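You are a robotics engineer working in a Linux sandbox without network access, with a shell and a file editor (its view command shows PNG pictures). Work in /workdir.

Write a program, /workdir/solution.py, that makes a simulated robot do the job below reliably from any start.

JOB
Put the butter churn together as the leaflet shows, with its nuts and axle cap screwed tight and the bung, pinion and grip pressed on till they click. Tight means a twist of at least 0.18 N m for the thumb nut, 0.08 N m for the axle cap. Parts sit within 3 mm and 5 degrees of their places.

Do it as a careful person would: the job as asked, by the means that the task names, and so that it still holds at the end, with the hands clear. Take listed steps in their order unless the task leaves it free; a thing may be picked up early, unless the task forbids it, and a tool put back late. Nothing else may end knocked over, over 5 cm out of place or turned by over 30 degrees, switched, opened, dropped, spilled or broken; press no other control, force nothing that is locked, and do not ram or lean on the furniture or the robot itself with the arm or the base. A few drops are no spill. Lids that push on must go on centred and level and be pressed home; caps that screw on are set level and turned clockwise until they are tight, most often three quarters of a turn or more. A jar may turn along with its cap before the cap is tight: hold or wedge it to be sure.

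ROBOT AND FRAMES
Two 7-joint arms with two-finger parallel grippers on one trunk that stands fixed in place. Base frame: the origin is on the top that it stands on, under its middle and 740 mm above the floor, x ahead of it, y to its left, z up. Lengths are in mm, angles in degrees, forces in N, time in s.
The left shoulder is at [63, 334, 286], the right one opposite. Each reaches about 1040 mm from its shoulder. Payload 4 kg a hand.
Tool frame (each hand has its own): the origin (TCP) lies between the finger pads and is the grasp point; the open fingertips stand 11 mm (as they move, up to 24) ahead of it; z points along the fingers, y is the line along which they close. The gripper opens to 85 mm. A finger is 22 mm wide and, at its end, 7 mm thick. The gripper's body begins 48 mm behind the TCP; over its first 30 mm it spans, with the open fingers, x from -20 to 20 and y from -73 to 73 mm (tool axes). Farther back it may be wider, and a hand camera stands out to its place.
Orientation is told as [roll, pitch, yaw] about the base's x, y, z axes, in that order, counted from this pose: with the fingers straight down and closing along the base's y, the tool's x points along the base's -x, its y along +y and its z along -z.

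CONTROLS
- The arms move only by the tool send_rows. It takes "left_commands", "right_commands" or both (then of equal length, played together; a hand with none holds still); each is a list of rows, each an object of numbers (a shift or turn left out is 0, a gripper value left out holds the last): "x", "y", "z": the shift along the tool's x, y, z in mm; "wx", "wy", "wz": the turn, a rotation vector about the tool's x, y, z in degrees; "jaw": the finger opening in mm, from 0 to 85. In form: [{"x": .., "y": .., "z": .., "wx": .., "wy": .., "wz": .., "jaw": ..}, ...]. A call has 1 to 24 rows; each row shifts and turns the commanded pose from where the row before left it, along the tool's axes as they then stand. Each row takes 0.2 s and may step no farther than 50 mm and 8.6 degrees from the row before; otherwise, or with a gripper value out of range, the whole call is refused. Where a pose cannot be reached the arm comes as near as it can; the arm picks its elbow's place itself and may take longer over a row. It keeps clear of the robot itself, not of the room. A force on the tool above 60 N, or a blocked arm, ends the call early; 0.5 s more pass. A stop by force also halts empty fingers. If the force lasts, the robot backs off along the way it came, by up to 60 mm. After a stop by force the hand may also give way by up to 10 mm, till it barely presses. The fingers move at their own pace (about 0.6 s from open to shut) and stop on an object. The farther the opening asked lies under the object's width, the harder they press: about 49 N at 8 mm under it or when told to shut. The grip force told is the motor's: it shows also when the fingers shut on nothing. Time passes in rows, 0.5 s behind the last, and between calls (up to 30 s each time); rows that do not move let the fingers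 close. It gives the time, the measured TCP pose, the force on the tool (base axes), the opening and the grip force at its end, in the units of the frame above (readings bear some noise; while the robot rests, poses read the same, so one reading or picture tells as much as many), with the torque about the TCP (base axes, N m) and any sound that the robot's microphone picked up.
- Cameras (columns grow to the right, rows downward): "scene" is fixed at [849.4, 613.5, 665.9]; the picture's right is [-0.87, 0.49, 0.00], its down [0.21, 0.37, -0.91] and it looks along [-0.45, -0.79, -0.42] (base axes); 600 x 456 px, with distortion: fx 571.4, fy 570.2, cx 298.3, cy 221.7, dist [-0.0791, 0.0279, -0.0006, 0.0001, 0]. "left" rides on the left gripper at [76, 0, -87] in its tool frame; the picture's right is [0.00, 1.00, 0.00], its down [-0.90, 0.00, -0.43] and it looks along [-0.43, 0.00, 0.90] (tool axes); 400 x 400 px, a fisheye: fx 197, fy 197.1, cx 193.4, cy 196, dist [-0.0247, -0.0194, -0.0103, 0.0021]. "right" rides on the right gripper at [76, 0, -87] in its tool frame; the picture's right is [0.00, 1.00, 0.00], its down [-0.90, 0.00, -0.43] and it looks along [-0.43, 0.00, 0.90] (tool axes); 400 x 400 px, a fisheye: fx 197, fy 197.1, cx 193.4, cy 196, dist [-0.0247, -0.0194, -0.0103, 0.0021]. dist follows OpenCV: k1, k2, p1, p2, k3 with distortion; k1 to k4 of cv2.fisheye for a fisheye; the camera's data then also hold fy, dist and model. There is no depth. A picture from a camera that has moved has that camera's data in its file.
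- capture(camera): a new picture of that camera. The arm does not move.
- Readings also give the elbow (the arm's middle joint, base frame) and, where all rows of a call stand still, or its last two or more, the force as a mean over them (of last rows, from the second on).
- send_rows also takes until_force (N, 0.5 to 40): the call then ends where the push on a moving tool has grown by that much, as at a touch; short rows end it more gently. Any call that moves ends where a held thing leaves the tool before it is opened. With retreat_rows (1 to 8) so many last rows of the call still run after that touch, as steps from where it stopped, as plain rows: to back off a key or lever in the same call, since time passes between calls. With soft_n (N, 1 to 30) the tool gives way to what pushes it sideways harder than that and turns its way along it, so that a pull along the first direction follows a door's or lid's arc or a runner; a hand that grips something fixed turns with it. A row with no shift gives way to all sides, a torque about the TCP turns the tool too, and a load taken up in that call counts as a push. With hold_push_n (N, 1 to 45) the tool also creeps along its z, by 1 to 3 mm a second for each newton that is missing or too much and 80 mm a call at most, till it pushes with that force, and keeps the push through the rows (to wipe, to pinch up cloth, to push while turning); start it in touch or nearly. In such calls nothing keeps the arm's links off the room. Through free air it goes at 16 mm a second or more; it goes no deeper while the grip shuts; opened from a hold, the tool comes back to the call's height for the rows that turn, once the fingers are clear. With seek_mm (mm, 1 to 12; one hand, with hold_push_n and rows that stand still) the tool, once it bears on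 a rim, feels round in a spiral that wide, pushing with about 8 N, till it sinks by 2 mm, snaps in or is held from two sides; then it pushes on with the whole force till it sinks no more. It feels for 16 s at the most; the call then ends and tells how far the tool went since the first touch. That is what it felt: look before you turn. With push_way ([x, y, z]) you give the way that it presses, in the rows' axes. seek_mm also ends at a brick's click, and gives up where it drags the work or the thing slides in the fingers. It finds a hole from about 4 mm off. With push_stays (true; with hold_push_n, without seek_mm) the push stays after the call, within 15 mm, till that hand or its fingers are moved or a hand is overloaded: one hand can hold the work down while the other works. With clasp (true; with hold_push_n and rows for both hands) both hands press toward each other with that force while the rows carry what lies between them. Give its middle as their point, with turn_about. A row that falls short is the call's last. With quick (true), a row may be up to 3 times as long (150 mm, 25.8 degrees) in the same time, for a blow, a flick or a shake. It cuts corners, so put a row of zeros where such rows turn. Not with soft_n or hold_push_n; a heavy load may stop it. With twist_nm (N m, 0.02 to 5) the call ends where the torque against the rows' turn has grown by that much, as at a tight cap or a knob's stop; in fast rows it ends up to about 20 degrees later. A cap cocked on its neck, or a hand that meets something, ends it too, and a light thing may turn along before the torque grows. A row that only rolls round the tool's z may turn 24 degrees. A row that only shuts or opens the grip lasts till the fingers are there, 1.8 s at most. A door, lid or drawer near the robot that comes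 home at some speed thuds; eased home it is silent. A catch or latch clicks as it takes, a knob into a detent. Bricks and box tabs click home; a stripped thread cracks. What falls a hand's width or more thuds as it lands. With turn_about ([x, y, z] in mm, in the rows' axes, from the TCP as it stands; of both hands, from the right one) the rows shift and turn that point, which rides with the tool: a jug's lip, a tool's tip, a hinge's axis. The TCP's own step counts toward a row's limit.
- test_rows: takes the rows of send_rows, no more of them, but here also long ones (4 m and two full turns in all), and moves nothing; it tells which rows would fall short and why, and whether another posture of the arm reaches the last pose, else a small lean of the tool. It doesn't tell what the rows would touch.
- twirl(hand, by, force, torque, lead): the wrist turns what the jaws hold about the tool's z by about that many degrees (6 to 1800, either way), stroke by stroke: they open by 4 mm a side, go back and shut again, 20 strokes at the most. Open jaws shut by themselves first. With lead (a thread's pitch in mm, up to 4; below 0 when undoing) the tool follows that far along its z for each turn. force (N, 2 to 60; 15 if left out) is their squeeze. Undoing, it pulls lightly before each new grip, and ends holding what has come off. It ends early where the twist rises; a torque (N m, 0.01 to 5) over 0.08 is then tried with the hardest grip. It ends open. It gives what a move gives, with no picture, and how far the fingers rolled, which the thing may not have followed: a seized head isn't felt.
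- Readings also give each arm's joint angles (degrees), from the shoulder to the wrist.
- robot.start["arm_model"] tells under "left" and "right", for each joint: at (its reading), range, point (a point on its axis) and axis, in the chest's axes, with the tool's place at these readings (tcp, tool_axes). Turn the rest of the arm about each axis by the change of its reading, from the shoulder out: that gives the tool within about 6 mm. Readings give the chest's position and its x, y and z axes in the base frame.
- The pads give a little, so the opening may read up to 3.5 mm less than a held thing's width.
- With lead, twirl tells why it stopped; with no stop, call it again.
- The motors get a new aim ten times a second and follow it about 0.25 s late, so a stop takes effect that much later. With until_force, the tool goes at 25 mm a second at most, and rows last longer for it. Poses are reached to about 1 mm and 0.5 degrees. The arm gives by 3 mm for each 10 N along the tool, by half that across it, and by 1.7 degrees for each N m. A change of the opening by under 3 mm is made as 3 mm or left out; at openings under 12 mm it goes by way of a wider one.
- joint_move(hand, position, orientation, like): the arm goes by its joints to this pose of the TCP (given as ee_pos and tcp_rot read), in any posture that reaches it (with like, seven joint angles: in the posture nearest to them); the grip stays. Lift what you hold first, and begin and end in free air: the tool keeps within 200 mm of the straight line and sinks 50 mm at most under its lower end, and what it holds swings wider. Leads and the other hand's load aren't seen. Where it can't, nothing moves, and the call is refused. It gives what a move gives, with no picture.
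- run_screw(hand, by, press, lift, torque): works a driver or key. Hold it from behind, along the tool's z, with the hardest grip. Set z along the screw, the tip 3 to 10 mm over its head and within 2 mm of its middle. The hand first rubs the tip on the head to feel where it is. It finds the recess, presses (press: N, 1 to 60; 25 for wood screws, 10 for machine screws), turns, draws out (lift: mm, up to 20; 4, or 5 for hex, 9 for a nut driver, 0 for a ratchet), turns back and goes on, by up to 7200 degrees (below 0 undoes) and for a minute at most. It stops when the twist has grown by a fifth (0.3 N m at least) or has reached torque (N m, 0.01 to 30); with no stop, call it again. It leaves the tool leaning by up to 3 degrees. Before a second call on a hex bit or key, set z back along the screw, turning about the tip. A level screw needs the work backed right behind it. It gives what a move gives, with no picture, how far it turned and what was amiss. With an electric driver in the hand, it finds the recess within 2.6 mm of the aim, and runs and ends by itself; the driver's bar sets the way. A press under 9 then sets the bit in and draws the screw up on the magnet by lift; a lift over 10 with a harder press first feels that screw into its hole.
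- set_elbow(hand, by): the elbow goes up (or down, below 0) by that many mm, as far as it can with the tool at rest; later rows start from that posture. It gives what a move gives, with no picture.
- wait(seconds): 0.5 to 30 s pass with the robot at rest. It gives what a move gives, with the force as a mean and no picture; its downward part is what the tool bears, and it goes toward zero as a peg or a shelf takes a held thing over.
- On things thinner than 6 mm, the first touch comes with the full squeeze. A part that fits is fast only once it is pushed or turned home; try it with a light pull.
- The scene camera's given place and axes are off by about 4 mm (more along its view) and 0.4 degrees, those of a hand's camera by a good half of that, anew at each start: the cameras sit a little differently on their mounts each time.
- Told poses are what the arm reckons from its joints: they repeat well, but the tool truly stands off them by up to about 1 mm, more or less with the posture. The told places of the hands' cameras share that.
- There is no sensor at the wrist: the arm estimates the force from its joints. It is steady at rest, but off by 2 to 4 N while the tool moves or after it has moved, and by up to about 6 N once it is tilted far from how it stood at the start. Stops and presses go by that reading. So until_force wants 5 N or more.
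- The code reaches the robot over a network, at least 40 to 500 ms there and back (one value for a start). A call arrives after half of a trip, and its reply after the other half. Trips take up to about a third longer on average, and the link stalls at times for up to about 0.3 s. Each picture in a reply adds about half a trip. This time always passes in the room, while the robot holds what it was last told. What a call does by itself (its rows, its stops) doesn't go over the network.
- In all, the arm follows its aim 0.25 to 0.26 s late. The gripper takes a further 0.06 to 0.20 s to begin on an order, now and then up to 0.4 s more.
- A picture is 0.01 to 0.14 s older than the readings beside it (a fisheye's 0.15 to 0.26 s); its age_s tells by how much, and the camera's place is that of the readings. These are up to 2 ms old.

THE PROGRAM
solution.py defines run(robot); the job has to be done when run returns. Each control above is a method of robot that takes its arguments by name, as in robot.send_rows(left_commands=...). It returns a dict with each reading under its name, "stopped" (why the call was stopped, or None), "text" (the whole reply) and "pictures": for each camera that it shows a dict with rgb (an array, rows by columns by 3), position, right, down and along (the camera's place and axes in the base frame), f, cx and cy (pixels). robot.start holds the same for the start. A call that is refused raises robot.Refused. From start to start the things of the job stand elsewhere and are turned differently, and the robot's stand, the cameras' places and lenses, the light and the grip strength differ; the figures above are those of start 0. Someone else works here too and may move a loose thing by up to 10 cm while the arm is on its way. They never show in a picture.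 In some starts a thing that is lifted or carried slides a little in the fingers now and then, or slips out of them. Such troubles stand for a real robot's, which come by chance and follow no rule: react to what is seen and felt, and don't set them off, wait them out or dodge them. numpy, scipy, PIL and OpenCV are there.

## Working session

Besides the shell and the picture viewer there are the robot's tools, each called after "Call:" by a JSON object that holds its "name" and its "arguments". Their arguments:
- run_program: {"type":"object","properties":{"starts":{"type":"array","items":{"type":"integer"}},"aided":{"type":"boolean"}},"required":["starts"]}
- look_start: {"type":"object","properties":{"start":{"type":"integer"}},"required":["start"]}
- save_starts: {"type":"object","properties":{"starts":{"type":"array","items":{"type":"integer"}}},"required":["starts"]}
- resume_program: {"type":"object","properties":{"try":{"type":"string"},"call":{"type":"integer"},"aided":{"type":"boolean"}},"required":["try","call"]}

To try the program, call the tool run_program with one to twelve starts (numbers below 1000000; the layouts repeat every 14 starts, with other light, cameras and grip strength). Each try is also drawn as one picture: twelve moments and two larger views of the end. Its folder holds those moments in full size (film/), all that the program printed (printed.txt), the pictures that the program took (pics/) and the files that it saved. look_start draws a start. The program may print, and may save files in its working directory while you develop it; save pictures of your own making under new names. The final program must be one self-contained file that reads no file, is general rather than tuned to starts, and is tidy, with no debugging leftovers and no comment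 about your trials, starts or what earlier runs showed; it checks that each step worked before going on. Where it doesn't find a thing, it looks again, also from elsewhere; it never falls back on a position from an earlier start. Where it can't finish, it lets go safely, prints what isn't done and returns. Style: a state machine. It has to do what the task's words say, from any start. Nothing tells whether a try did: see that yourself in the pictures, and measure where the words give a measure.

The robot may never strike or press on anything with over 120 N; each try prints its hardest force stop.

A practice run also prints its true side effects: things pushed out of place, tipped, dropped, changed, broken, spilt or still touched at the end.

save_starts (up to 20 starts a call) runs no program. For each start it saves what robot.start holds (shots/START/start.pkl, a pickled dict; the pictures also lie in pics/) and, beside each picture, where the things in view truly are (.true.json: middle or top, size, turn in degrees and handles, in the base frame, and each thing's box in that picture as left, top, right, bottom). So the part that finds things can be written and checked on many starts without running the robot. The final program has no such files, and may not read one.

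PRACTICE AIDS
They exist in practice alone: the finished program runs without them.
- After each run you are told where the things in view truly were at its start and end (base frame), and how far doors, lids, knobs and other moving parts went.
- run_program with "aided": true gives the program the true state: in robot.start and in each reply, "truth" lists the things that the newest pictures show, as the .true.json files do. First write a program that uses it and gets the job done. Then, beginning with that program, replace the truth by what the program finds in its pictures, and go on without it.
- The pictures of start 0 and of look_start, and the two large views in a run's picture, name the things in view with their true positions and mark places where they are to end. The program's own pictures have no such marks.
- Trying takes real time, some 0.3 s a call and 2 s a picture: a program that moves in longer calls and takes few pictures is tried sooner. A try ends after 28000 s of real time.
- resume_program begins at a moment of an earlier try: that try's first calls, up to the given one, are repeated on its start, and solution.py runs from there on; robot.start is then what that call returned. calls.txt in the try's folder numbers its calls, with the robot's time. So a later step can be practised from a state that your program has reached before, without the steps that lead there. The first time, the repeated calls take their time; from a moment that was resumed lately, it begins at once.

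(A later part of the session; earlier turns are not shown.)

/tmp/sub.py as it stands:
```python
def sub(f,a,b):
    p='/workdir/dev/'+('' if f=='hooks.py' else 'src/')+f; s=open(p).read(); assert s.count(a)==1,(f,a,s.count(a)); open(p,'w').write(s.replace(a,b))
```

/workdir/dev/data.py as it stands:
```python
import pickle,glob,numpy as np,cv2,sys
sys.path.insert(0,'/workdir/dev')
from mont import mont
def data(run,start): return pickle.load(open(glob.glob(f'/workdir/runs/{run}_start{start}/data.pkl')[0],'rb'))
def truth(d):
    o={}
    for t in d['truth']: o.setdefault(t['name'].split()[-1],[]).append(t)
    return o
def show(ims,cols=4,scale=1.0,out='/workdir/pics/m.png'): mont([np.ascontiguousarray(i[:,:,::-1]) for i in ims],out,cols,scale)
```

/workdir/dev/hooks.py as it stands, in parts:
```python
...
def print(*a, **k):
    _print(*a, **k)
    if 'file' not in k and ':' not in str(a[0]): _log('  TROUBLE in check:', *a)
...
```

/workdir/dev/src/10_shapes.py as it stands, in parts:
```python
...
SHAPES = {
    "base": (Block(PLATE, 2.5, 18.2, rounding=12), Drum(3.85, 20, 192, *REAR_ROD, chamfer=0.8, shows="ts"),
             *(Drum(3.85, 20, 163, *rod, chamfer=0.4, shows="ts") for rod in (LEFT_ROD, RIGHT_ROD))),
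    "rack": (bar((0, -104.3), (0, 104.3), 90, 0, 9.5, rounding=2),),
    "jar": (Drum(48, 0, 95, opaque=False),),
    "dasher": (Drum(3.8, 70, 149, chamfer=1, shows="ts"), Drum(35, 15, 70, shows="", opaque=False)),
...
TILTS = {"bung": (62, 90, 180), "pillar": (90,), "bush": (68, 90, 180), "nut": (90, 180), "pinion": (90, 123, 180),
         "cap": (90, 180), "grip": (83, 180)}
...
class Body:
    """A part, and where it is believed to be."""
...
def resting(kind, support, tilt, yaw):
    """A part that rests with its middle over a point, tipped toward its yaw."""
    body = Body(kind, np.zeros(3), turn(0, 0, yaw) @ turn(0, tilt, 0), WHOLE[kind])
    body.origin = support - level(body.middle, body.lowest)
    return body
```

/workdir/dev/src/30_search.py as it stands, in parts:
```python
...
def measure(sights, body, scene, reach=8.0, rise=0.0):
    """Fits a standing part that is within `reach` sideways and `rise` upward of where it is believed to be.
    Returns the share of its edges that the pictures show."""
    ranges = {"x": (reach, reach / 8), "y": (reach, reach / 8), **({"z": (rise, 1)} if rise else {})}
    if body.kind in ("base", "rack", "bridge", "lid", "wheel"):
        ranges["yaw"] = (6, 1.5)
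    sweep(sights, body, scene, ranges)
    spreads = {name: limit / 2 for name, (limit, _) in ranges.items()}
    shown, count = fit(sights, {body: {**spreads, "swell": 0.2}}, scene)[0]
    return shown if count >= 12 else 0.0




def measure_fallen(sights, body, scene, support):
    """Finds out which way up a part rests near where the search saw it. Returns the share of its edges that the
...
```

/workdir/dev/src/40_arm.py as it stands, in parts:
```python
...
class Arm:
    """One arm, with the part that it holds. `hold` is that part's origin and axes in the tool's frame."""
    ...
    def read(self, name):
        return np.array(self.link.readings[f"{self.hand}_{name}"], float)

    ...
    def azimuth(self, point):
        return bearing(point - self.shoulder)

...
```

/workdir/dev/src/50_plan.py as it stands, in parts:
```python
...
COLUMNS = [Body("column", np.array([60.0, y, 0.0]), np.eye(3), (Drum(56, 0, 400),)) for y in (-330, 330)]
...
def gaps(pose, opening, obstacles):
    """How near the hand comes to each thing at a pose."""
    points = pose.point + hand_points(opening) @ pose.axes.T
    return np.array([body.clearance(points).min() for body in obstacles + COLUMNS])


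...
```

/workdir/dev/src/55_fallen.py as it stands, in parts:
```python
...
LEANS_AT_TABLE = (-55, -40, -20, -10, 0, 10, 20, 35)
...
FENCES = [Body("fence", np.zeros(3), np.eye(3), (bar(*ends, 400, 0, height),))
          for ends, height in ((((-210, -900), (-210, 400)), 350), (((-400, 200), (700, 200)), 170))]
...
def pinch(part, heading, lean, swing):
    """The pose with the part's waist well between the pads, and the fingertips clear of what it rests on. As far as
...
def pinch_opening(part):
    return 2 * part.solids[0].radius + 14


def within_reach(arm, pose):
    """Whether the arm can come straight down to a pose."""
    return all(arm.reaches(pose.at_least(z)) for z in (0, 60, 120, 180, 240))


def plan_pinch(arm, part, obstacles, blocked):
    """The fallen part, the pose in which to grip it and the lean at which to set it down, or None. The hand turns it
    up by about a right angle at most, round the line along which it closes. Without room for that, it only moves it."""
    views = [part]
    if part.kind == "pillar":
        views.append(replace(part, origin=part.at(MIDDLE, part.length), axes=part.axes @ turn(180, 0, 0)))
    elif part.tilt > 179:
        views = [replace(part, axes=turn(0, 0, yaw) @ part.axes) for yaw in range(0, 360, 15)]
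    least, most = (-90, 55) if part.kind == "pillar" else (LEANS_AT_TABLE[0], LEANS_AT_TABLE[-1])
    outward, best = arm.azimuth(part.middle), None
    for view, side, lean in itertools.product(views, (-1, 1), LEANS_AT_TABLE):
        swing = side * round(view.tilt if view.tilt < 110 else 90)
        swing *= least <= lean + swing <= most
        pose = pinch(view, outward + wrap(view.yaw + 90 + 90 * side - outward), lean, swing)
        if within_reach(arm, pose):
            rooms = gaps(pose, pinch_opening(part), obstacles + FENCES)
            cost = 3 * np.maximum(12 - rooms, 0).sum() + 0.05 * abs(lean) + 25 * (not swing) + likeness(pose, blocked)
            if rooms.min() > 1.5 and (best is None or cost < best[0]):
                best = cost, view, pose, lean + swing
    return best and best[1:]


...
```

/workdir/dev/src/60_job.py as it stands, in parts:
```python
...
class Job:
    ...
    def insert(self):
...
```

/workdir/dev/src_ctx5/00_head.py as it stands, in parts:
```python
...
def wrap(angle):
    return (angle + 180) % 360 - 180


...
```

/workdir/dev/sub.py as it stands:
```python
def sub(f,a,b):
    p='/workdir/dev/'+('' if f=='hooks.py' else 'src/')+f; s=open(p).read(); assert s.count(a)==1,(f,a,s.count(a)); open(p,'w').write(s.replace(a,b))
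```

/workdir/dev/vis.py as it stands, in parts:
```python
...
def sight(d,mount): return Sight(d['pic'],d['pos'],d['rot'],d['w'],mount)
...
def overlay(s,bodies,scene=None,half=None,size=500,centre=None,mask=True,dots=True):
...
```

```bash
cd /workdir && cat > dev/t_cap.py <<'E'
exec(open('/workdir/dev/vis.py').read())
for _f in sorted(glob.glob('/workdir/dev/src/[45]*.py')): exec(compile(open(_f).read(),_f,'exec'))
D=data('027',0)
d=D[32]
scene=[Body(k,o,a,SHAPES[k]) for k,o,a in d['scene']]
for b in scene: print(b.kind,b.origin)
arm=Arm(None,'right')
part=resting('cap',np.array([363.6,-513.6,0]),90,-18)
outward=arm.azimuth(part.middle); print(outward)
for side,lean in itertools.product((-1,1),LEANS_AT_TABLE):
    swing=side*90; swing*= -55<=lean+swing<=35
    pose=pinch(part,outward+wrap(part.yaw+90+90*side-outward),lean,swing)
    g=gaps(pose,pinch_opening(part),scene+FENCES)
    print(side,lean,swing,round(pose.heading),within_reach(arm,pose),g.min().round(1),(scene+FENCES+COLUMNS)[g.argmin()].kind)
show([overlay(sight(D[i],D[i]['mount']),[part],scene,half=120,size=400) for i in (30,31,32)])
E
python3 dev/t_cap.py
```

```text
wheel [ 294.88 -230.42    0.  ]
bridge [ 330.17 -601.9     0.  ]
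rack [ 112.54 -623.62    0.  ]
lid [172.96 -89.75   0.  ]
jar [ 113.13 -217.73    0.  ]
dasher [ 140.46 -553.22   10.  ]
pillar [  70.5 -692.5   10. ]
pillar [ 107.5  -595.41   10.  ]
pillar [  88.91 -644.6    10.  ]
nut [ 378.71 -415.14    0.  ]
nut [ 431.67 -421.18    0.  ]
bush [ 117.79 -683.75   11.  ]
bung [ 137.33 -635.04   11.  ]
pinion [ 364.9  -334.91    0.  ]
grip [ 398.75 -558.47    0.  ]
base [ 229.75 -387.04    0.  ]
-31.16316099211813
-1 -55 0 -18 False -2.4 base
-1 -40 0 -18 False -3.1 base
-1 -20 0 -18 True -4.1 bridge
-1 -10 0 -18 True -5.5 bridge
-1 0 0 -18 True -5.1 bridge
-1 10 0 -18 True -3.6 bridge
-1 20 0 -18 True -2.4 bridge
-1 35 -90 -18 True -1.7 bridge
1 -55 90 -198 False -4.1 grip
1 -40 0 -198 False -2.5 bridge
1 -20 0 -198 False -2.4 bridge
1 -10 0 -198 False -3.8 bridge
1 0 0 -198 False -5.1 bridge
1 10 0 -198 False -7.4 bridge
1 20 0 -198 False -4.1 bridge
1 35 0 -198 False -2.2 bridge
```

```bash
cd /workdir && python3 - <<'E'
import sys; sys.path.insert(0,'/workdir/dev')
from sub import sub
sub('55_fallen.py','''        swing = side * round(view.tilt if view.tilt < 110 else 90)
''','''        swing = side * min(round(view.tilt - (TILTS[part.kind][-2] if view.tilt > 179 else 0)), most - least)
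''')
sub('30_search.py','''else 0.0




def measure_fallen''','''else 0.0


def measure_fallen''')
E
python3 dev/build.py; timeout 500 python3 dev/fallsim.py 1 | tail -5; cat dev/sum.py
```

```text
1705 lines ['aim', 'carry', 'check', 'choose', 'find', 'finish', 'insert', 'inspect', 'make_room', 'next_step', 'pick_up', 'press', 'press_on_top', 'pull_base', 'recover', 'regrip', 'release', 'screw', 'set_aside', 'stand_up', 'survey', 'take', 'thread_jar']
13 pillar t90 at [ 151. -538.    9.] r227: [0>-90 room 19/34 to [ 370. -610.] gap 0] ok 0s
13 bush t180 at [ 155. -597.    9.] r284: [35>-55 room 16/19 to [ 220. -680.] gap 5] [35>-55 room 25/20 to [ 240. -670.] gap 1] ok 1s
13 nut t180 at [ 348. -441.    7.] r308: [35>-55 room 16/26 to [ 420. -440.] gap 3] [35>-55 room 32/24 to [ 420. -450.] gap 5] ok 0s
13 pinion t180 at [ 341. -381.   12.] r285: [20>-37 room 13/44 to [ 420. -410.] gap 0] [35>-55 room 39/39 to [ 420. -410.] gap 0] ok 0s
Counter({'ok': 54, 'NONE': 5})
import glob,sys,re,numpy as np
def unit(a): return np.array([np.cos(np.radians(a)),np.sin(np.radians(a))])
def wrap(a): return (a+180)%360-180
SEAT={'jar':[(0,0,20)],'dasher':[(0,0,26)],'lid':[(0,0,109)],'bung':[(30,0,122)],'pillar':[(-66,0,20),(36,62.35,20),(36,-62.35,20)],'bridge':[(-15,0,140)],'bush':[(0,0,140)],'nut':[(36,62.35,150),(36,-62.35,150)],'pinion':[(0,0,159)],'wheel':[(-66,0,159)],'cap':[(-66,0,178)],'grip':[(-66,35,167)]}
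for d in sorted(glob.glob(f'/workdir/runs/{sys.argv[1]}_*'),key=lambda s:int(s.split('start')[-1])):
    L=open(d+'/log.txt').read().splitlines(); st=''; notes={}; tr=[]; fin=[]
    for l in L:
        if l and l[0]!=' ': st=l.split(' t=')[0]
        if l.startswith('FINAL'): w=l.split(); fin.append((w[1],*map(float,w[2:])))
        if 'TROUBLE' in l: tr.append(st.split()[-1]+':'+l.split('TROUBLE in ')[1][:90])
        if st.startswith('insert') and 'hold_push' in l: notes.setdefault(st.split()[1],[]).append('S' if 'seek' in l else 'W' if 'send_18' in l else 'p')
        if l.startswith('set_aside'): notes.setdefault('aside',[]).append('1')
        if st.startswith('screw') and 'twirl' in l: notes.setdefault('~'+st.split()[1],[]).append(re.search(r'rolled: (-?\d+)',l).group(1)+('!' if 'stopped' in l else '+'))
    for k in notes:
        if k[0]=='~': notes[k]=[str(sum(map(int,x.split('+'))))+' ' for x in ''.join(notes[k]).rstrip('+').split('!') if x]
    print(d.split('/')[-1],L[-1] if L else '',' '.join(f"{k}={''.join(v).strip()}" for k,v in notes.items()))
    for t in tr: print('     ',t)
    b=[f for f in fin if f[0]=='base']
    if b:
        a=b[0][4]-90; o=np.array(b[0][1:3])+10*unit(a); out=[]
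        for k,x,y,z,yaw,tilt in fin:
            if k=='base': continue
            p=np.array([(np.array([x,y])-o)@unit(a),(np.array([x,y])-o)@unit(a+90),z]); e=min((p-s for s in SEAT[k]),key=np.linalg.norm); dy=wrap(yaw-90-a) if k in('lid','wheel','bridge') else 0
            if np.linalg.norm(e)>1.9 or tilt>1 or abs(dy)>2: out.append(f'{k}{np.round(e,1).tolist()}'+(f' dy{dy:.0f}' if dy else '')+(f' tilt{tilt:.0f}' if tilt else '') if np.linalg.norm(e)<25 else k+' away')
        print('      final',len(fin),'seen;',', '.join(out))
```

Call:
{"name": "run_program", "arguments": {"starts": [41], "aided": true}}

```text
start 41: the program ran to its end; ended at 1604 s after 720 calls; force stops 0; side effects: none; picture: runs/028_start41/film.png
truly, at the start (base frame, mm): churn base middle [217.0, -388.0, 96.0], turned 85.0 degrees; churn jar middle [101.0, -206.0, 48.0], turned 93.0 degrees; paddle dasher middle [64.0, -548.0, 85.0], turned 144.0 degrees; churn lid middle [233.0, -88.0, 13.0], turned 78.0 degrees; pillar middle [75.0, -705.0, 70.0], turned 99.0 degrees; pillar middle [66.0, -653.0, 70.0], turned 99.0 degrees; pillar middle [58.0, -602.0, 70.0], turned 99.0 degrees; gear bridge middle [259.0, -596.0, 10.0], turned 95.0 degrees; bearing bush middle [112.0, -672.0, 20.0], turned 99.0 degrees; gear wheel middle [295.0, -230.0, 12.0], turned 90.0 degrees; filler bung middle [103.0, -621.0, 20.0], turned 99.0 degrees; thumb nut middle [418.0, -475.0, 7.0], turned 67.0 degrees; thumb nut middle [361.0, -435.0, 7.0], turned 71.0 degrees; pinion middle [365.0, -331.0, 12.0], turned 112.0 degrees; axle cap middle [393.0, -240.0, 10.0], turned 94.0 degrees; crank grip middle [386.0, -177.0, 20.0], turned 96.0 degrees
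truly, at the end (base frame, mm): churn base middle [247.0, -384.0, 96.0], turned 78.0 degrees; churn jar middle [257.0, -386.0, 68.0], turned 157.0 degrees; paddle dasher middle [257.0, -386.0, 101.0], turned -156.0 degrees; churn lid middle [257.0, -386.0, 122.0], turned 78.0 degrees; pillar middle [278.0, -454.0, 80.0], turned 170.0 degrees; pillar middle [192.0, -372.0, 80.0], turned 169.0 degrees; pillar middle [304.0, -332.0, 80.0], turned 172.0 degrees; gear bridge middle [243.0, -383.0, 149.0], turned 78.0 degrees; bearing bush middle [257.0, -385.0, 149.0], turned 164.0 degrees; gear wheel middle [192.0, -372.0, 171.0], turned 76.0 degrees; filler bung middle [287.0, -392.0, 131.0], turned 98.0 degrees; thumb nut middle [305.0, -333.0, 157.0], turned 59.0 degrees; thumb nut middle [278.0, -454.0, 157.0], turned 22.0 degrees; pinion middle [257.0, -386.0, 171.0], turned 81.0 degrees; axle cap middle [193.0, -372.0, 188.0], turned 67.0 degrees; crank grip middle [200.0, -339.0, 187.0], turned 11.0 degrees
the wheel is not right yet (0.0 mm high, 0.4 mm aside, 9.7 degrees askew)
```

```bash
cd /workdir && python3 dev/sum.py 028 && tail -3 solution.py | cut -c1-150 && grep -c falltest solution.py; grep -n "def run(robot)" solution.py
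```

```text
028_start41 END 1603.8 left 0 nut=p ~nut=2162 2162 aside=1 wheel=pWS ~cap=1407
      wheel:check: the wheel is not right yet (0.0 mm high, 0.4 mm aside, 9.7 degrees askew)
      final 16 seen; 
            if t['name'] in _NAMES: _log('FINAL', t['name'].split()[-1], *t['centre'][:2], t['foot_top_z'][0], t['yaw'], t['tilt'])
    finally:
        _log('END', _now(), 'left', len(_J[0].steps)); _pk.dump(_REC, open('data.pkl', 'wb'))
0
1613:def run(robot):
1698:def run(robot):
```

Call:
{"name": "run_program", "arguments": {"starts": [42,43,44,45,46,47,48,49,50,51,52,53], "aided": true}}

```text
start 42: the program ran to its end; ended at 1571 s after 699 calls; force stops 0; side effects: none; picture: runs/029_start42/film.png
truly, at the start (base frame, mm): churn base middle [220.0, -387.0, 96.0], turned 91.0 degrees; churn jar middle [113.0, -218.0, 48.0], turned 88.0 degrees; paddle dasher middle [140.0, -553.0, 85.0], turned 114.0 degrees; churn lid middle [174.0, -90.0, 13.0], turned 79.0 degrees; pillar middle [69.0, -693.0, 70.0], turned 69.0 degrees; pillar middle [88.0, -644.0, 70.0], turned 69.0 degrees; pillar middle [107.0, -596.0, 70.0], turned 69.0 degrees; gear bridge middle [316.0, -607.0, 10.0], turned 108.0 degrees; bearing bush middle [118.0, -684.0, 20.0], turned 69.0 degrees; gear wheel middle [295.0, -230.0, 12.0], turned 90.0 degrees; filler bung middle [137.0, -636.0, 20.0], turned 69.0 degrees; thumb nut middle [431.0, -421.0, 7.0], turned 75.0 degrees; thumb nut middle [379.0, -415.0, 7.0], turned 68.0 degrees; pinion middle [366.0, -334.0, 12.0], turned 91.0 degrees; axle cap middle [430.0, -352.0, 10.0], turned 119.0 degrees; crank grip middle [323.0, -146.0, 20.0], turned 58.0 degrees
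truly, at the end (base frame, mm): churn base middle [237.0, -386.0, 96.0], turned 91.0 degrees; churn jar middle [248.0, -387.0, 68.0], turned 163.0 degrees; paddle dasher middle [248.0, -386.0, 101.0], turned -175.0 degrees; churn lid middle [248.0, -386.0, 122.0], turned 90.0 degrees; pillar middle [182.0, -386.0, 80.0], turned 158.0 degrees; pillar middle [282.0, -324.0, 80.0], turned 153.0 degrees; pillar middle [284.0, -448.0, 80.0], turned 145.0 degrees; gear bridge middle [233.0, -386.0, 149.0], turned 91.0 degrees; bearing bush middle [248.0, -386.0, 149.0], turned 148.0 degrees; gear wheel middle [182.0, -387.0, 171.0], turned 89.0 degrees; filler bung middle [278.0, -386.0, 131.0], turned 114.0 degrees; thumb nut middle [284.0, -448.0, 157.0], turned 80.0 degrees; thumb nut middle [283.0, -324.0, 157.0], turned 62.0 degrees; pinion middle [248.0, -386.0, 171.0], turned 94.0 degrees; axle cap middle [182.0, -387.0, 188.0], turned 124.0 degrees; crank grip middle [182.0, -353.0, 187.0], turned -32.0 degrees
take: the lid is not where it should be

start 43: the program ran to its end; ended at 1625 s after 667 calls; force stops 0; side effects: none; picture: runs/029_start43/film.png
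truly, at the start (base frame, mm): churn base middle [209.0, -387.0, 96.0], turned 93.0 degrees; churn jar middle [110.0, -191.0, 48.0], turned 95.0 degrees; paddle dasher middle [86.0, -553.0, 85.0], turned 121.0 degrees; churn lid middle [245.0, -103.0, 13.0], turned 88.0 degrees; pillar middle [33.0, -700.0, 70.0], turned 76.0 degrees; pillar middle [46.0, -650.0, 70.0], turned 76.0 degrees; pillar middle [59.0, -599.0, 70.0], turned 76.0 degrees; gear bridge middle [362.0, -648.0, 10.0], turned 96.0 degrees; bearing bush middle [80.0, -685.0, 20.0], turned 76.0 degrees; gear wheel middle [295.0, -230.0, 12.0], turned 90.0 degrees; filler bung middle [93.0, -635.0, 20.0], turned 76.0 degrees; thumb nut middle [336.0, -489.0, 7.0], turned 79.0 degrees; thumb nut middle [364.0, -332.0, 7.0], turned 104.0 degrees; pinion middle [418.0, -427.0, 12.0], turned 89.0 degrees; axle cap middle [412.0, -359.0, 10.0], turned 76.0 degrees; crank grip middle [395.0, -216.0, 20.0], turned 104.0 degrees
truly, at the end (base frame, mm): churn base middle [235.0, -385.0, 96.0], turned 94.0 degrees; churn jar middle [246.0, -383.0, 68.0], turned -177.0 degrees; paddle dasher middle [246.0, -384.0, 101.0], turned -144.0 degrees; churn lid middle [246.0, -384.0, 122.0], turned 94.0 degrees; pillar middle [180.0, -388.0, 80.0], turned 174.0 degrees; pillar middle [277.0, -319.0, 80.0], turned 172.0 degrees; pillar middle [286.0, -443.0, 80.0], turned 174.0 degrees; gear bridge middle [231.0, -385.0, 149.0], turned 94.0 degrees; bearing bush middle [246.0, -385.0, 149.0], turned 162.0 degrees; gear wheel middle [180.0, -388.0, 171.0], turned 92.0 degrees; filler bung middle [276.0, -382.0, 131.0], turned 113.0 degrees; thumb nut middle [285.0, -444.0, 157.0], turned 99.0 degrees; thumb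 nut middle [277.0, -320.0, 157.0], turned 88.0 degrees; pinion middle [246.0, -385.0, 171.0], turned 118.0 degrees; axle cap middle [180.0, -388.0, 188.0], turned 85.0 degrees; crank grip middle [179.0, -354.0, 187.0], turned 38.0 degrees

start 44: the program ran to its end; ended at 1514 s after 699 calls; force stops 0; side effects: none; picture: runs/029_start44/film.png
truly, at the start (base frame, mm): churn base middle [210.0, -395.0, 96.0], turned 90.0 degrees; churn jar middle [94.0, -204.0, 48.0], turned 63.0 degrees; paddle dasher middle [132.0, -561.0, 85.0], turned 111.0 degrees; churn lid middle [246.0, -104.0, 13.0], turned 93.0 degrees; pillar middle [55.0, -698.0, 70.0], turned 66.0 degrees; pillar middle [76.0, -650.0, 70.0], turned 66.0 degrees; pillar middle [97.0, -603.0, 70.0], turned 66.0 degrees; gear bridge middle [295.0, -607.0, 10.0], turned 79.0 degrees; bearing bush middle [104.0, -691.0, 20.0], turned 66.0 degrees; gear wheel middle [246.0, -236.0, 12.0], turned 84.0 degrees; filler bung middle [125.0, -643.0, 20.0], turned 66.0 degrees; thumb nut middle [361.0, -487.0, 7.0], turned 80.0 degrees; thumb nut middle [381.0, -416.0, 7.0], turned 91.0 degrees; pinion middle [350.0, -361.0, 12.0], turned 111.0 degrees; axle cap middle [424.0, -318.0, 10.0], turned 129.0 degrees; crank grip middle [371.0, -218.0, 20.0], turned 77.0 degrees
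truly, at the end (base frame, mm): churn base middle [236.0, -394.0, 96.0], turned 90.0 degrees; churn jar middle [246.0, -394.0, 68.0], turned 138.0 degrees; paddle dasher middle [246.0, -394.0, 101.0], turned -167.0 degrees; churn lid middle [247.0, -394.0, 122.0], turned 89.0 degrees; pillar middle [180.0, -394.0, 80.0], turned 156.0 degrees; pillar middle [281.0, -456.0, 80.0], turned 145.0 degrees; pillar middle [282.0, -332.0, 80.0], turned 148.0 degrees; gear bridge middle [232.0, -393.0, 149.0], turned 90.0 degrees; bearing bush middle [246.0, -394.0, 149.0], turned 148.0 degrees; gear wheel middle [180.0, -394.0, 171.0], turned 89.0 degrees; filler bung middle [277.0, -394.0, 131.0], turned 114.0 degrees; thumb nut middle [281.0, -456.0, 157.0], turned 88.0 degrees; thumb nut middle [282.0, -332.0, 157.0], turned 86.0 degrees; pinion middle [246.0, -394.0, 171.0], turned 148.0 degrees; axle cap middle [180.0, -393.0, 188.0], turned 128.0 degrees; crank grip middle [181.0, -360.0, 187.0], turned 7.0 degrees

start 45: the program ran to its end; ended at 1766 s after 814 calls; force stops 0; side effects: none; picture: runs/029_start45/film.png
truly, at the start (base frame, mm): churn base middle [227.0, -389.0, 96.0], turned 85.0 degrees; churn jar middle [170.0, -225.0, 48.0], turned 86.0 degrees; paddle dasher middle [53.0, -500.0, 85.0], turned 134.0 degrees; churn lid middle [185.0, -96.0, 13.0], turned 70.0 degrees; pillar middle [36.0, -656.0, 70.0], turned 89.0 degrees; pillar middle [37.0, -604.0, 70.0], turned 89.0 degrees; pillar middle [37.0, -552.0, 70.0], turned 89.0 degrees; gear bridge middle [270.0, -645.0, 10.0], turned 124.0 degrees; bearing bush middle [79.0, -630.0, 20.0], turned 89.0 degrees; gear wheel middle [295.0, -230.0, 12.0], turned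 90.0 degrees; filler bung middle [79.0, -578.0, 20.0], turned 89.0 degrees; thumb nut middle [418.0, -383.0, 7.0], turned 67.0 degrees; thumb nut middle [387.0, -501.0, 7.0], turned 120.0 degrees; pinion middle [346.0, -320.0, 12.0], turned 88.0 degrees; axle cap middle [391.0, -246.0, 10.0], turned 70.0 degrees; crank grip middle [328.0, -111.0, 20.0], turned 125.0 degrees
truly, at the end (base frame, mm): churn base middle [237.0, -392.0, 96.0], turned 83.0 degrees; churn jar middle [247.0, -394.0, 68.0], turned 158.0 degrees; paddle dasher middle [247.0, -394.0, 101.0], turned -145.0 degrees; churn lid middle [248.0, -394.0, 122.0], turned 83.0 degrees; pillar middle [182.0, -386.0, 80.0], turned 175.0 degrees; pillar middle [290.0, -337.0, 80.0], turned 174.0 degrees; pillar middle [275.0, -460.0, 80.0], turned 172.0 degrees; gear bridge middle [233.0, -392.0, 149.0], turned 83.0 degrees; bearing bush middle [248.0, -394.0, 149.0], turned 172.0 degrees; gear wheel middle [182.0, -386.0, 171.0], turned 83.0 degrees; filler bung middle [278.0, -398.0, 131.0], turned 87.0 degrees; thumb nut middle [290.0, -337.0, 157.0], turned 52.0 degrees; thumb nut middle [275.0, -460.0, 157.0], turned 111.0 degrees; pinion middle [247.0, -394.0, 171.0], turned 85.0 degrees; axle cap middle [182.0, -386.0, 188.0], turned 51.0 degrees; crank grip middle [186.0, -352.0, 187.0], turned 17.0 degrees
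take: the pinion is not where it should be
insert: the nut stays 3 mm too high
take: the nut slipped out of the fingers
insert: the nut stays 4 mm too high

start 46: the program ran to its end; ended at 1519 s after 703 calls; force stops 0; side effects: none; picture: runs/029_start46/film.png
truly, at the start (base frame, mm): churn base middle [209.0, -391.0, 96.0], turned 91.0 degrees; churn jar middle [119.0, -204.0, 48.0], turned 84.0 degrees; paddle dasher middle [54.0, -551.0, 85.0], turned 159.0 degrees; churn lid middle [283.0, -103.0, 13.0], turned 73.0 degrees; pillar middle [103.0, -700.0, 70.0], turned 114.0 degrees; pillar middle [82.0, -652.0, 70.0], turned 114.0 degrees; pillar middle [61.0, -604.0, 70.0], turned 114.0 degrees; gear bridge middle [365.0, -643.0, 10.0], turned 97.0 degrees; bearing bush middle [131.0, -659.0, 20.0], turned 114.0 degrees; gear wheel middle [258.0, -236.0, 12.0], turned 92.0 degrees; filler bung middle [110.0, -611.0, 20.0], turned 114.0 degrees; thumb nut middle [322.0, -515.0, 7.0], turned 103.0 degrees; thumb nut middle [374.0, -432.0, 7.0], turned 67.0 degrees; pinion middle [382.0, -364.0, 12.0], turned 108.0 degrees; axle cap middle [400.0, -239.0, 10.0], turned 101.0 degrees; crank grip middle [391.0, -143.0, 20.0], turned 89.0 degrees
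truly, at the end (base frame, mm): churn base middle [240.0, -394.0, 96.0], turned 97.0 degrees; churn jar middle [250.0, -393.0, 68.0], turned 174.0 degrees; paddle dasher middle [251.0, -393.0, 101.0], turned -97.0 degrees; churn lid middle [251.0, -393.0, 122.0], turned 97.0 degrees; pillar middle [293.0, -450.0, 80.0], turned -157.0 degrees; pillar middle [185.0, -400.0, 80.0], turned -154.0 degrees; pillar middle [279.0, -328.0, 80.0], turned -149.0 degrees; gear bridge middle [236.0, -394.0, 149.0], turned 97.0 degrees; bearing bush middle [251.0, -393.0, 149.0], turned -163.0 degrees; gear wheel middle [185.0, -401.0, 171.0], turned 96.0 degrees; filler bung middle [281.0, -389.0, 131.0], turned 120.0 degrees; thumb nut middle [293.0, -450.0, 157.0], turned 122.0 degrees; thumb nut middle [279.0, -327.0, 157.0], turned 90.0 degrees; pinion middle [251.0, -394.0, 171.0], turned 121.0 degrees; axle cap middle [185.0, -400.0, 188.0], turned 94.0 degrees; crank grip middle [182.0, -367.0, 187.0], turned 16.0 degrees
take: the nut is not where it should be

start 47: the program ran to its end; ended at 2299 s after 883 calls; force stops 0; side effects: none; picture: runs/029_start47/film.png
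truly, at the start (base frame, mm): churn base middle [210.0, -395.0, 96.0], turned 90.0 degrees; churn jar middle [81.0, -206.0, 48.0], turned 87.0 degrees; paddle dasher middle [109.0, -558.0, 85.0], turned 122.0 degrees; churn lid middle [215.0, -98.0, 13.0], turned 100.0 degrees; pillar middle [61.0, -707.0, 70.0], turned 77.0 degrees; pillar middle [72.0, -656.0, 70.0], turned 77.0 degrees; pillar middle [84.0, -605.0, 70.0], turned 77.0 degrees; gear bridge middle [262.0, -644.0, 10.0], turned 95.0 degrees; bearing bush middle [108.0, -690.0, 20.0], turned 77.0 degrees; gear wheel middle [288.0, -233.0, 12.0], turned 93.0 degrees; filler bung middle [119.0, -640.0, 20.0], turned 77.0 degrees; thumb nut middle [322.0, -525.0, 7.0], turned 87.0 degrees; thumb nut middle [326.0, -356.0, 7.0], turned 64.0 degrees; pinion middle [427.0, -414.0, 12.0], turned 83.0 degrees; axle cap middle [417.0, -327.0, 10.0], turned 103.0 degrees; crank grip middle [369.0, -252.0, 20.0], turned 78.0 degrees
truly, at the end (base frame, mm): churn base middle [235.0, -395.0, 96.0], turned 90.0 degrees; churn jar middle [246.0, -395.0, 68.0], turned 155.0 degrees; paddle dasher middle [246.0, -396.0, 101.0], turned -154.0 degrees; churn lid middle [246.0, -396.0, 122.0], turned 89.0 degrees; pillar middle [180.0, -395.0, 80.0], turned 171.0 degrees; pillar middle [281.0, -333.0, 80.0], turned 169.0 degrees; pillar middle [282.0, -457.0, 80.0], turned 162.0 degrees; gear bridge middle [231.0, -395.0, 149.0], turned 90.0 degrees; bearing bush middle [246.0, -396.0, 149.0], turned 109.0 degrees; gear wheel middle [180.0, -395.0, 171.0], turned 92.0 degrees; filler bung middle [276.0, -396.0, 131.0], turned 116.0 degrees; thumb nut middle [282.0, -457.0, 157.0], turned 92.0 degrees; thumb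 nut middle [281.0, -333.0, 157.0], turned 51.0 degrees; pinion middle [246.0, -396.0, 171.0], turned 109.0 degrees; axle cap middle [180.0, -395.0, 188.0], turned 105.0 degrees; crank grip middle [179.0, -361.0, 187.0], turned 22.0 degrees
carry: the bush slipped out of the fingers
stand_up: the bush slipped out of the fingers

start 48: the program ran to its end; ended at 1456 s after 668 calls; force stops 0; side effects: none; picture: runs/029_start48/film.png
truly, at the start (base frame, mm): churn base middle [203.0, -387.0, 96.0], turned 94.0 degrees; churn jar middle [79.0, -207.0, 48.0], turned 91.0 degrees; paddle dasher middle [112.0, -563.0, 85.0], turned 136.0 degrees; churn lid middle [175.0, -83.0, 13.0], turned 82.0 degrees; pillar middle [99.0, -719.0, 70.0], turned 91.0 degrees; pillar middle [98.0, -667.0, 70.0], turned 91.0 degrees; pillar middle [98.0, -615.0, 70.0], turned 91.0 degrees; gear bridge middle [287.0, -650.0, 10.0], turned 66.0 degrees; bearing bush middle [141.0, -692.0, 20.0], turned 91.0 degrees; gear wheel middle [295.0, -230.0, 12.0], turned 90.0 degrees; filler bung middle [140.0, -640.0, 20.0], turned 91.0 degrees; thumb nut middle [407.0, -475.0, 7.0], turned 120.0 degrees; thumb nut middle [237.0, -512.0, 7.0], turned 98.0 degrees; pinion middle [369.0, -356.0, 12.0], turned 86.0 degrees; axle cap middle [431.0, -306.0, 10.0], turned 87.0 degrees; crank grip middle [435.0, -234.0, 20.0], turned 100.0 degrees
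truly, at the end (base frame, mm): churn base middle [245.0, -380.0, 96.0], turned 91.0 degrees; churn jar middle [255.0, -379.0, 68.0], turned 149.0 degrees; paddle dasher middle [254.0, -379.0, 101.0], turned -157.0 degrees; churn lid middle [255.0, -380.0, 122.0], turned 91.0 degrees; pillar middle [289.0, -316.0, 80.0], turned 180.0 degrees; pillar middle [292.0, -441.0, 80.0], turned 179.0 degrees; pillar middle [189.0, -381.0, 80.0], turned 177.0 degrees; gear bridge middle [240.0, -380.0, 149.0], turned 91.0 degrees; bearing bush middle [255.0, -380.0, 149.0], turned 170.0 degrees; gear wheel middle [189.0, -381.0, 171.0], turned 90.0 degrees; filler bung middle [285.0, -379.0, 131.0], turned 117.0 degrees; thumb nut middle [289.0, -317.0, 157.0], turned 128.0 degrees; thumb nut middle [292.0, -441.0, 157.0], turned 146.0 degrees; pinion middle [254.0, -379.0, 171.0], turned 62.0 degrees; axle cap middle [189.0, -381.0, 188.0], turned 75.0 degrees; crank grip middle [189.0, -347.0, 187.0], turned 35.0 degrees
the wheel is not right yet (0.0 mm high, 0.4 mm aside, 5.3 degrees askew)

start 49: the program ran to its end; ended at 1597 s after 669 calls; force stops 0; side effects: none; picture: runs/029_start49/film.png
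truly, at the start (base frame, mm): churn base middle [211.0, -386.0, 96.0], turned 94.0 degrees; churn jar middle [92.0, -205.0, 48.0], turned 95.0 degrees; paddle dasher middle [49.0, -546.0, 85.0], turned 162.0 degrees; churn lid middle [200.0, -78.0, 13.0], turned 91.0 degrees; pillar middle [107.0, -691.0, 70.0], turned 117.0 degrees; pillar middle [83.0, -645.0, 70.0], turned 117.0 degrees; pillar middle [60.0, -599.0, 70.0], turned 117.0 degrees; gear bridge middle [356.0, -642.0, 10.0], turned 89.0 degrees; bearing bush middle [133.0, -649.0, 20.0], turned 117.0 degrees; gear wheel middle [295.0, -230.0, 12.0], turned 90.0 degrees; filler bung middle [109.0, -602.0, 20.0], turned 117.0 degrees; thumb nut middle [326.0, -528.0, 7.0], turned 80.0 degrees; thumb nut middle [392.0, -493.0, 7.0], turned 99.0 degrees; pinion middle [391.0, -365.0, 12.0], turned 104.0 degrees; axle cap middle [404.0, -239.0, 10.0], turned 88.0 degrees; crank grip middle [375.0, -183.0, 20.0], turned 93.0 degrees
truly, at the end (base frame, mm): churn base middle [237.0, -382.0, 96.0], turned 92.0 degrees; churn jar middle [247.0, -381.0, 68.0], turned 163.0 degrees; paddle dasher middle [247.0, -382.0, 101.0], turned -96.0 degrees; churn lid middle [248.0, -381.0, 122.0], turned 92.0 degrees; pillar middle [280.0, -318.0, 80.0], turned -158.0 degrees; pillar middle [181.0, -384.0, 80.0], turned -154.0 degrees; pillar middle [285.0, -442.0, 80.0], turned -148.0 degrees; gear bridge middle [233.0, -382.0, 149.0], turned 92.0 degrees; bearing bush middle [247.0, -382.0, 149.0], turned -165.0 degrees; gear wheel middle [181.0, -384.0, 171.0], turned 91.0 degrees; filler bung middle [278.0, -380.0, 131.0], turned 119.0 degrees; thumb nut middle [280.0, -318.0, 157.0], turned 97.0 degrees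; thumb nut middle [285.0, -442.0, 157.0], turned 114.0 degrees; pinion middle [248.0, -382.0, 171.0], turned 117.0 degrees; axle cap middle [181.0, -384.0, 188.0], turned 78.0 degrees; crank grip middle [181.0, -350.0, 187.0], turned 22.0 degrees

start 50: the program ran to its end; ended at 1820 s after 737 calls; force stops 0; side effects: none; picture: runs/029_start50/film.png
truly, at the start (base frame, mm): churn base middle [210.0, -345.0, 96.0], turned 90.0 degrees; churn jar middle [83.0, -178.0, 48.0], turned 67.0 degrees; paddle dasher middle [142.0, -494.0, 85.0], turned 142.0 degrees; churn lid middle [153.0, -41.0, 13.0], turned 98.0 degrees; pillar middle [145.0, -650.0, 70.0], turned 97.0 degrees; pillar middle [139.0, -599.0, 70.0], turned 97.0 degrees; pillar middle [133.0, -547.0, 70.0], turned 97.0 degrees; gear bridge middle [298.0, -611.0, 10.0], turned 82.0 degrees; bearing bush middle [184.0, -620.0, 20.0], turned 97.0 degrees; gear wheel middle [275.0, -187.0, 12.0], turned 93.0 degrees; filler bung middle [178.0, -568.0, 20.0], turned 97.0 degrees; thumb nut middle [323.0, -477.0, 7.0], turned 95.0 degrees; thumb nut middle [336.0, -287.0, 7.0], turned 58.0 degrees; pinion middle [400.0, -279.0, 12.0], turned 111.0 degrees; axle cap middle [378.0, -225.0, 10.0], turned 85.0 degrees; crank grip middle [307.0, -68.0, 20.0], turned 56.0 degrees
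truly, at the end (base frame, mm): churn base middle [258.0, -347.0, 96.0], turned 91.0 degrees; churn jar middle [269.0, -347.0, 68.0], turned 156.0 degrees; paddle dasher middle [269.0, -347.0, 101.0], turned -167.0 degrees; churn lid middle [269.0, -347.0, 122.0], turned 91.0 degrees; pillar middle [303.0, -284.0, 80.0], turned 174.0 degrees; pillar middle [203.0, -349.0, 80.0], turned 174.0 degrees; pillar middle [305.0, -409.0, 80.0], turned 170.0 degrees; gear bridge middle [254.0, -347.0, 149.0], turned 91.0 degrees; bearing bush middle [269.0, -347.0, 149.0], turned 169.0 degrees; gear wheel middle [203.0, -349.0, 171.0], turned 90.0 degrees; filler bung middle [299.0, -347.0, 131.0], turned 111.0 degrees; thumb nut middle [306.0, -408.0, 157.0], turned 123.0 degrees; thumb nut middle [303.0, -284.0, 157.0], turned 27.0 degrees; pinion middle [269.0, -347.0, 171.0], turned 94.0 degrees; axle cap middle [203.0, -349.0, 188.0], turned 69.0 degrees; crank grip middle [203.0, -315.0, 187.0], turned -38.0 degrees
the wheel is not right yet (0.0 mm high, 0.3 mm aside, 7.1 degrees askew)
the wheel is not right yet (0.0 mm high, 0.6 mm aside, 3.7 degrees askew)

start 51: the program ran to its end; ended at 1601 s after 771 calls; force stops 0; side effects: none; picture: runs/029_start51/film.png
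truly, at the start (base frame, mm): churn base middle [210.0, -395.0, 96.0], turned 90.0 degrees; churn jar middle [83.0, -196.0, 48.0], turned 72.0 degrees; paddle dasher middle [102.0, -560.0, 85.0], turned 124.0 degrees; churn lid middle [261.0, -102.0, 13.0], turned 108.0 degrees; pillar middle [59.0, -711.0, 70.0], turned 79.0 degrees; pillar middle [69.0, -659.0, 70.0], turned 79.0 degrees; pillar middle [78.0, -608.0, 70.0], turned 79.0 degrees; gear bridge middle [303.0, -646.0, 10.0], turned 89.0 degrees; bearing bush middle [105.0, -693.0, 20.0], turned 79.0 degrees; gear wheel middle [300.0, -240.0, 12.0], turned 89.0 degrees; filler bung middle [115.0, -642.0, 20.0], turned 79.0 degrees; thumb nut middle [239.0, -524.0, 7.0], turned 125.0 degrees; thumb nut middle [350.0, -413.0, 7.0], turned 57.0 degrees; pinion middle [332.0, -330.0, 12.0], turned 90.0 degrees; axle cap middle [386.0, -269.0, 10.0], turned 125.0 degrees; crank grip middle [382.0, -177.0, 20.0], turned 86.0 degrees
truly, at the end (base frame, mm): churn base middle [238.0, -400.0, 96.0], turned 97.0 degrees; churn jar middle [248.0, -399.0, 68.0], turned 147.0 degrees; paddle dasher middle [248.0, -400.0, 101.0], turned -145.0 degrees; churn lid middle [248.0, -399.0, 122.0], turned 97.0 degrees; pillar middle [291.0, -456.0, 80.0], turned -172.0 degrees; pillar middle [183.0, -408.0, 80.0], turned 176.0 degrees; pillar middle [276.0, -333.0, 80.0], turned -172.0 degrees; gear bridge middle [234.0, -401.0, 149.0], turned 97.0 degrees; bearing bush middle [249.0, -399.0, 149.0], turned 168.0 degrees; gear wheel middle [183.0, -408.0, 171.0], turned 96.0 degrees; filler bung middle [278.0, -396.0, 131.0], turned 116.0 degrees; thumb nut middle [276.0, -333.0, 157.0], turned -165.0 degrees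; thumb nut middle [291.0, -456.0, 157.0], turned 51.0 degrees; pinion middle [249.0, -400.0, 171.0], turned 92.0 degrees; axle cap middle [183.0, -407.0, 188.0], turned 111.0 degrees; crank grip middle [179.0, -374.0, 187.0], turned 17.0 degrees
take: the lid is not where it should be
the lid is not right yet (0.0 mm high, 0.6 mm aside, 2.8 degrees askew)
take: the pillar slipped out of the fingers

start 52: the program ran to its end; ended at 2042 s after 950 calls; force stops 0; side effects: none; picture: runs/029_start52/film.png
truly, at the start (base frame, mm): churn base middle [231.0, -388.0, 96.0], turned 95.0 degrees; churn jar middle [76.0, -202.0, 48.0], turned 72.0 degrees; paddle dasher middle [69.0, -536.0, 85.0], turned 153.0 degrees; churn lid middle [313.0, -96.0, 13.0], turned 85.0 degrees; pillar middle [103.0, -689.0, 70.0], turned 108.0 degrees; pillar middle [87.0, -639.0, 70.0], turned 108.0 degrees; pillar middle [71.0, -590.0, 70.0], turned 108.0 degrees; gear bridge middle [273.0, -640.0, 10.0], turned 84.0 degrees; bearing bush middle [135.0, -651.0, 20.0], turned 108.0 degrees; gear wheel middle [295.0, -230.0, 12.0], turned 90.0 degrees; filler bung middle [119.0, -601.0, 20.0], turned 108.0 degrees; thumb nut middle [422.0, -443.0, 7.0], turned 120.0 degrees; thumb nut middle [358.0, -489.0, 7.0], turned 91.0 degrees; pinion middle [378.0, -361.0, 12.0], turned 65.0 degrees; axle cap middle [402.0, -284.0, 10.0], turned 113.0 degrees; crank grip middle [383.0, -233.0, 20.0], turned 74.0 degrees
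truly, at the end (base frame, mm): churn base middle [237.0, -387.0, 96.0], turned 95.0 degrees; churn jar middle [247.0, -386.0, 68.0], turned 134.0 degrees; paddle dasher middle [247.0, -386.0, 101.0], turned -127.0 degrees; churn lid middle [248.0, -385.0, 122.0], turned 94.0 degrees; pillar middle [288.0, -445.0, 80.0], turned -175.0 degrees; pillar middle [182.0, -392.0, 80.0], turned -162.0 degrees; pillar middle [277.0, -321.0, 80.0], turned -160.0 degrees; gear bridge middle [232.0, -388.0, 149.0], turned 95.0 degrees; bearing bush middle [247.0, -386.0, 149.0], turned -178.0 degrees; gear wheel middle [182.0, -392.0, 171.0], turned 95.0 degrees; filler bung middle [278.0, -383.0, 131.0], turned 121.0 degrees; thumb nut middle [288.0, -445.0, 157.0], turned 121.0 degrees; thumb nut middle [277.0, -321.0, 157.0], turned -56.0 degrees; pinion middle [247.0, -386.0, 171.0], turned 65.0 degrees; axle cap middle [182.0, -392.0, 188.0], turned 142.0 degrees; crank grip middle [179.0, -359.0, 187.0], turned 9.0 degrees
carry: the nut slipped out of the fingers
take: the nut slipped out of the fingers
take: the nut slipped out of the fingers
carry: the wheel slipped out of the fingers

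start 53: the program ran to its end; ended at 1494 s after 652 calls; force stops 0; side effects: none; picture: runs/029_start53/film.png
truly, at the start (base frame, mm): churn base middle [225.0, -387.0, 96.0], turned 85.0 degrees; churn jar middle [103.0, -190.0, 48.0], turned 70.0 degrees; paddle dasher middle [74.0, -538.0, 85.0], turned 143.0 degrees; churn lid middle [240.0, -95.0, 13.0], turned 92.0 degrees; pillar middle [82.0, -694.0, 70.0], turned 98.0 degrees; pillar middle [74.0, -643.0, 70.0], turned 98.0 degrees; pillar middle [67.0, -591.0, 70.0], turned 98.0 degrees; gear bridge middle [315.0, -633.0, 10.0], turned 114.0 degrees; bearing bush middle [120.0, -663.0, 20.0], turned 98.0 degrees; gear wheel middle [295.0, -230.0, 12.0], turned 90.0 degrees; thumb nut middle [420.0, -439.0, 7.0], turned 74.0 degrees; thumb nut middle [358.0, -424.0, 7.0], turned 100.0 degrees; pinion middle [371.0, -333.0, 12.0], turned 116.0 degrees; axle cap middle [385.0, -266.0, 10.0], turned 70.0 degrees; crank grip middle [405.0, -207.0, 20.0], turned 112.0 degrees; loop handle middle [350.0, 4.0, 82.0], turned 90.0 degrees
truly, at the end (base frame, mm): churn base middle [240.0, -388.0, 96.0], turned 84.0 degrees; churn jar middle [250.0, -390.0, 68.0], turned 150.0 degrees; paddle dasher middle [250.0, -389.0, 101.0], turned -150.0 degrees; churn lid middle [250.0, -389.0, 122.0], turned 84.0 degrees; pillar middle [279.0, -455.0, 80.0], turned 174.0 degrees; pillar middle [185.0, -383.0, 80.0], turned 177.0 degrees; pillar middle [291.0, -331.0, 80.0], turned 178.0 degrees; gear bridge middle [235.0, -388.0, 149.0], turned 85.0 degrees; bearing bush middle [250.0, -389.0, 149.0], turned 175.0 degrees; gear wheel middle [184.0, -383.0, 171.0], turned 86.0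 degrees; filler bung middle [280.0, -392.0, 131.0], turned 102.0 degrees; thumb nut middle [291.0, -331.0, 157.0], turned 71.0 degrees; thumb nut middle [279.0, -454.0, 157.0], turned 53.0 degrees; pinion middle [250.0, -388.0, 171.0], turned 59.0 degrees; axle cap middle [185.0, -383.0, 188.0], turned 55.0 degrees; crank grip middle [187.0, -349.0, 187.0], turned 37.0 degrees
```

```bash
cd /workdir && python3 dev/sum.py 029
```

```text
029_start42 END 1570.2 left 0 aside=1 ~nut=2171 2171 cap=p ~cap=1442
      lid:take: the lid is not where it should be
      final 16 seen; 
029_start43 END 1624.4 left 0 aside=1 pillar=p ~nut=2171 2162 nut=p wheel=pW ~cap=1396
      final 16 seen; grip[2.3, -0.2, 0.0]
029_start44 END 1514.2 left 0 nut=p ~nut=2170 2171 aside=1 wheel=p ~cap=1442
      final 16 seen; 
029_start45 END 1766.1 left 0 nut=pSSSpSpSSSpSS ~nut=2162 2171 wheel=pWS cap=p ~cap=1413
      jar:take: the pinion is not where it should be
      nut:insert: the nut stays 3 mm too high
      nut:take: the nut slipped out of the fingers
      nut:insert: the nut stays 4 mm too high
      final 16 seen; 
029_start46 END 1518.8 left 0 pillar=p ~nut=2171 2171 aside=1 ~cap=1430
      nut:take: the nut is not where it should be
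      final 16 seen; grip[1.7, -1.1, 0.0]
029_start47 END 2298.3 left 0 aside=1 pillar=pp bridge=p bush=pS ~nut=2171 2162 nut=p wheel=p cap=pS ~cap=1442
      bush:carry: the bush slipped out of the fingers
      bush:stand_up: the bush slipped out of the fingers
      final 16 seen; 
029_start48 END 1455.7 left 0 ~nut=2161 2177 ~cap=1442
      wheel:check: the wheel is not right yet (0.0 mm high, 0.4 mm aside, 5.3 degrees askew)
      final 16 seen; 
029_start49 END 1596.5 left 0 ~nut=2171 2171 cap=p ~cap=1442
      final 16 seen; 
029_start50 END 1819.7 left 0 aside=1 ~nut=2168 2171 wheel=pWS ~cap=1442
      wheel:check: the wheel is not right yet (0.0 mm high, 0.3 mm aside, 7.1 degrees askew)
      wheel:check: the wheel is not right yet (0.0 mm high, 0.6 mm aside, 3.7 degrees askew)
      final 16 seen; grip[1.6, -2.0, 0.0]
029_start51 END 1600.7 left 0 aside=11 ~nut=2162 2188 ~cap=1442
      lid:take: the lid is not where it should be
      lid:check: the lid is not right yet (0.0 mm high, 0.6 mm aside, 2.8 degrees askew)
      pillar:take: the pillar slipped out of the fingers
      final 16 seen; grip[0.6, -2.0, 0.0]
029_start52 END 2041.2 left 0 ~nut=2171 2171 wheel=p ~cap=1420
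      nut:carry: the nut slipped out of the fingers
      nut:take: the nut slipped out of the fingers
      nut:take: the nut slipped out of the fingers
      wheel:carry: the wheel slipped out of the fingers
      final 16 seen; grip[0.7, -2.1, 0.0]
029_start53 END 1493.5 left 0 lid=p pillar=p nut=p ~nut=2178 2171 wheel=pWS ~cap=1442 grip=p
      final 16 seen; grip[-0.8, -1.8, 0.0]
```

```bash
cd /workdir && sed -i "s/(-66,35,167)/(-66,34,167)/" dev/sum.py; cat dev/S dev/D; dev/S 029_start45 | awk '/nut/{p=1} /pinion/{if(p&&n++>200)exit} p' | sed -n '1,200p' | grep -n "" | sed -n '1,5p'; grep -n "^[a-z].* nut\|TROUBLE" runs/029_start45/log.txt
```

```text
#!/bin/bash
# dev/S run_start [grep pattern]: state-level log
d=$(ls -d /workdir/runs/${1:-}* | tail -1); grep -v '^      \.' $d/log.txt | sed 's/  */ /g; s/\[ /[/g; s/ \]/]/g'
#!/bin/bash
# dev/D run_start 'from regex' 'to regex': detailed log between two state lines
d=$(ls -d /workdir/runs/${1:-}* | tail -1); sed -n "/$2/,/$3/p" $d/log.txt | sed 's/  */ /g; s/\[ /[/g; s/ \]/]/g; s/send_//; s/(right hand): //; s/stopped in row/@/; s/until_force/uf/; s/hold_push_n/push/' | tr -d "'{}" | cut -c1-${4:-150}
1: search nut ['0.92@418,-383', '0.90@386,-501', '0.61@72,-633', '0.29@32,-659']
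2: fit 0.77/247 moved [0.3 -0.4 0.] nut [418.3 -383.4 0.] y0.0 ERR [0.3 -0.4 0.]
3: fit 0.76/241 moved [0.7 0. 0.] nut [387.7 -502. 0.] y0.0 ERR [0.7 -1. 0.]
4: search nut ['0.92@418,-383', '0.90@386,-501', '0.61@72,-633', '0.29@32,-659']
5: fit 0.76/241 moved [0.7 0. 0.] nut [387.7 -502. 0.] y0.0 ERR [0.7 -1. 0.]
93:  TROUBLE in take: the pinion is not where it should be
704:next_step nut t=663.9
705:choose nut t=663.9
706:take nut t=663.9
727:carry nut t=687.8
730:aim nut t=691.8
737:insert nut t=694.5
751:  TROUBLE in insert: the nut stays 3 mm too high
752:recover nut t=733.5
753:carry nut t=733.5
755:aim nut t=734.9
762:insert nut t=737.6
772:screw nut t=762.5
778:release nut t=945.1
781:check nut t=947.3
795:next_step nut t=959.5
796:choose nut t=959.5
797:take nut t=959.5
817:  TROUBLE in take: the nut slipped out of the fingers
818:recover nut t=984.4
821:find nut t=988.1
869:inspect nut t=1019.6
890:next_step nut t=1063.9
891:choose nut t=1063.9
892:take nut t=1063.9
913:carry nut t=1088.2
916:aim nut t=1092.0
927:insert nut t=1097.9
941:  TROUBLE in insert: the nut stays 4 mm too high
942:recover nut t=1140.1
943:carry nut t=1140.1
945:aim nut t=1141.5
951:insert nut t=1143.6
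963:screw nut t=1175.5
969:release nut t=1367.6
972:check nut t=1369.9
```

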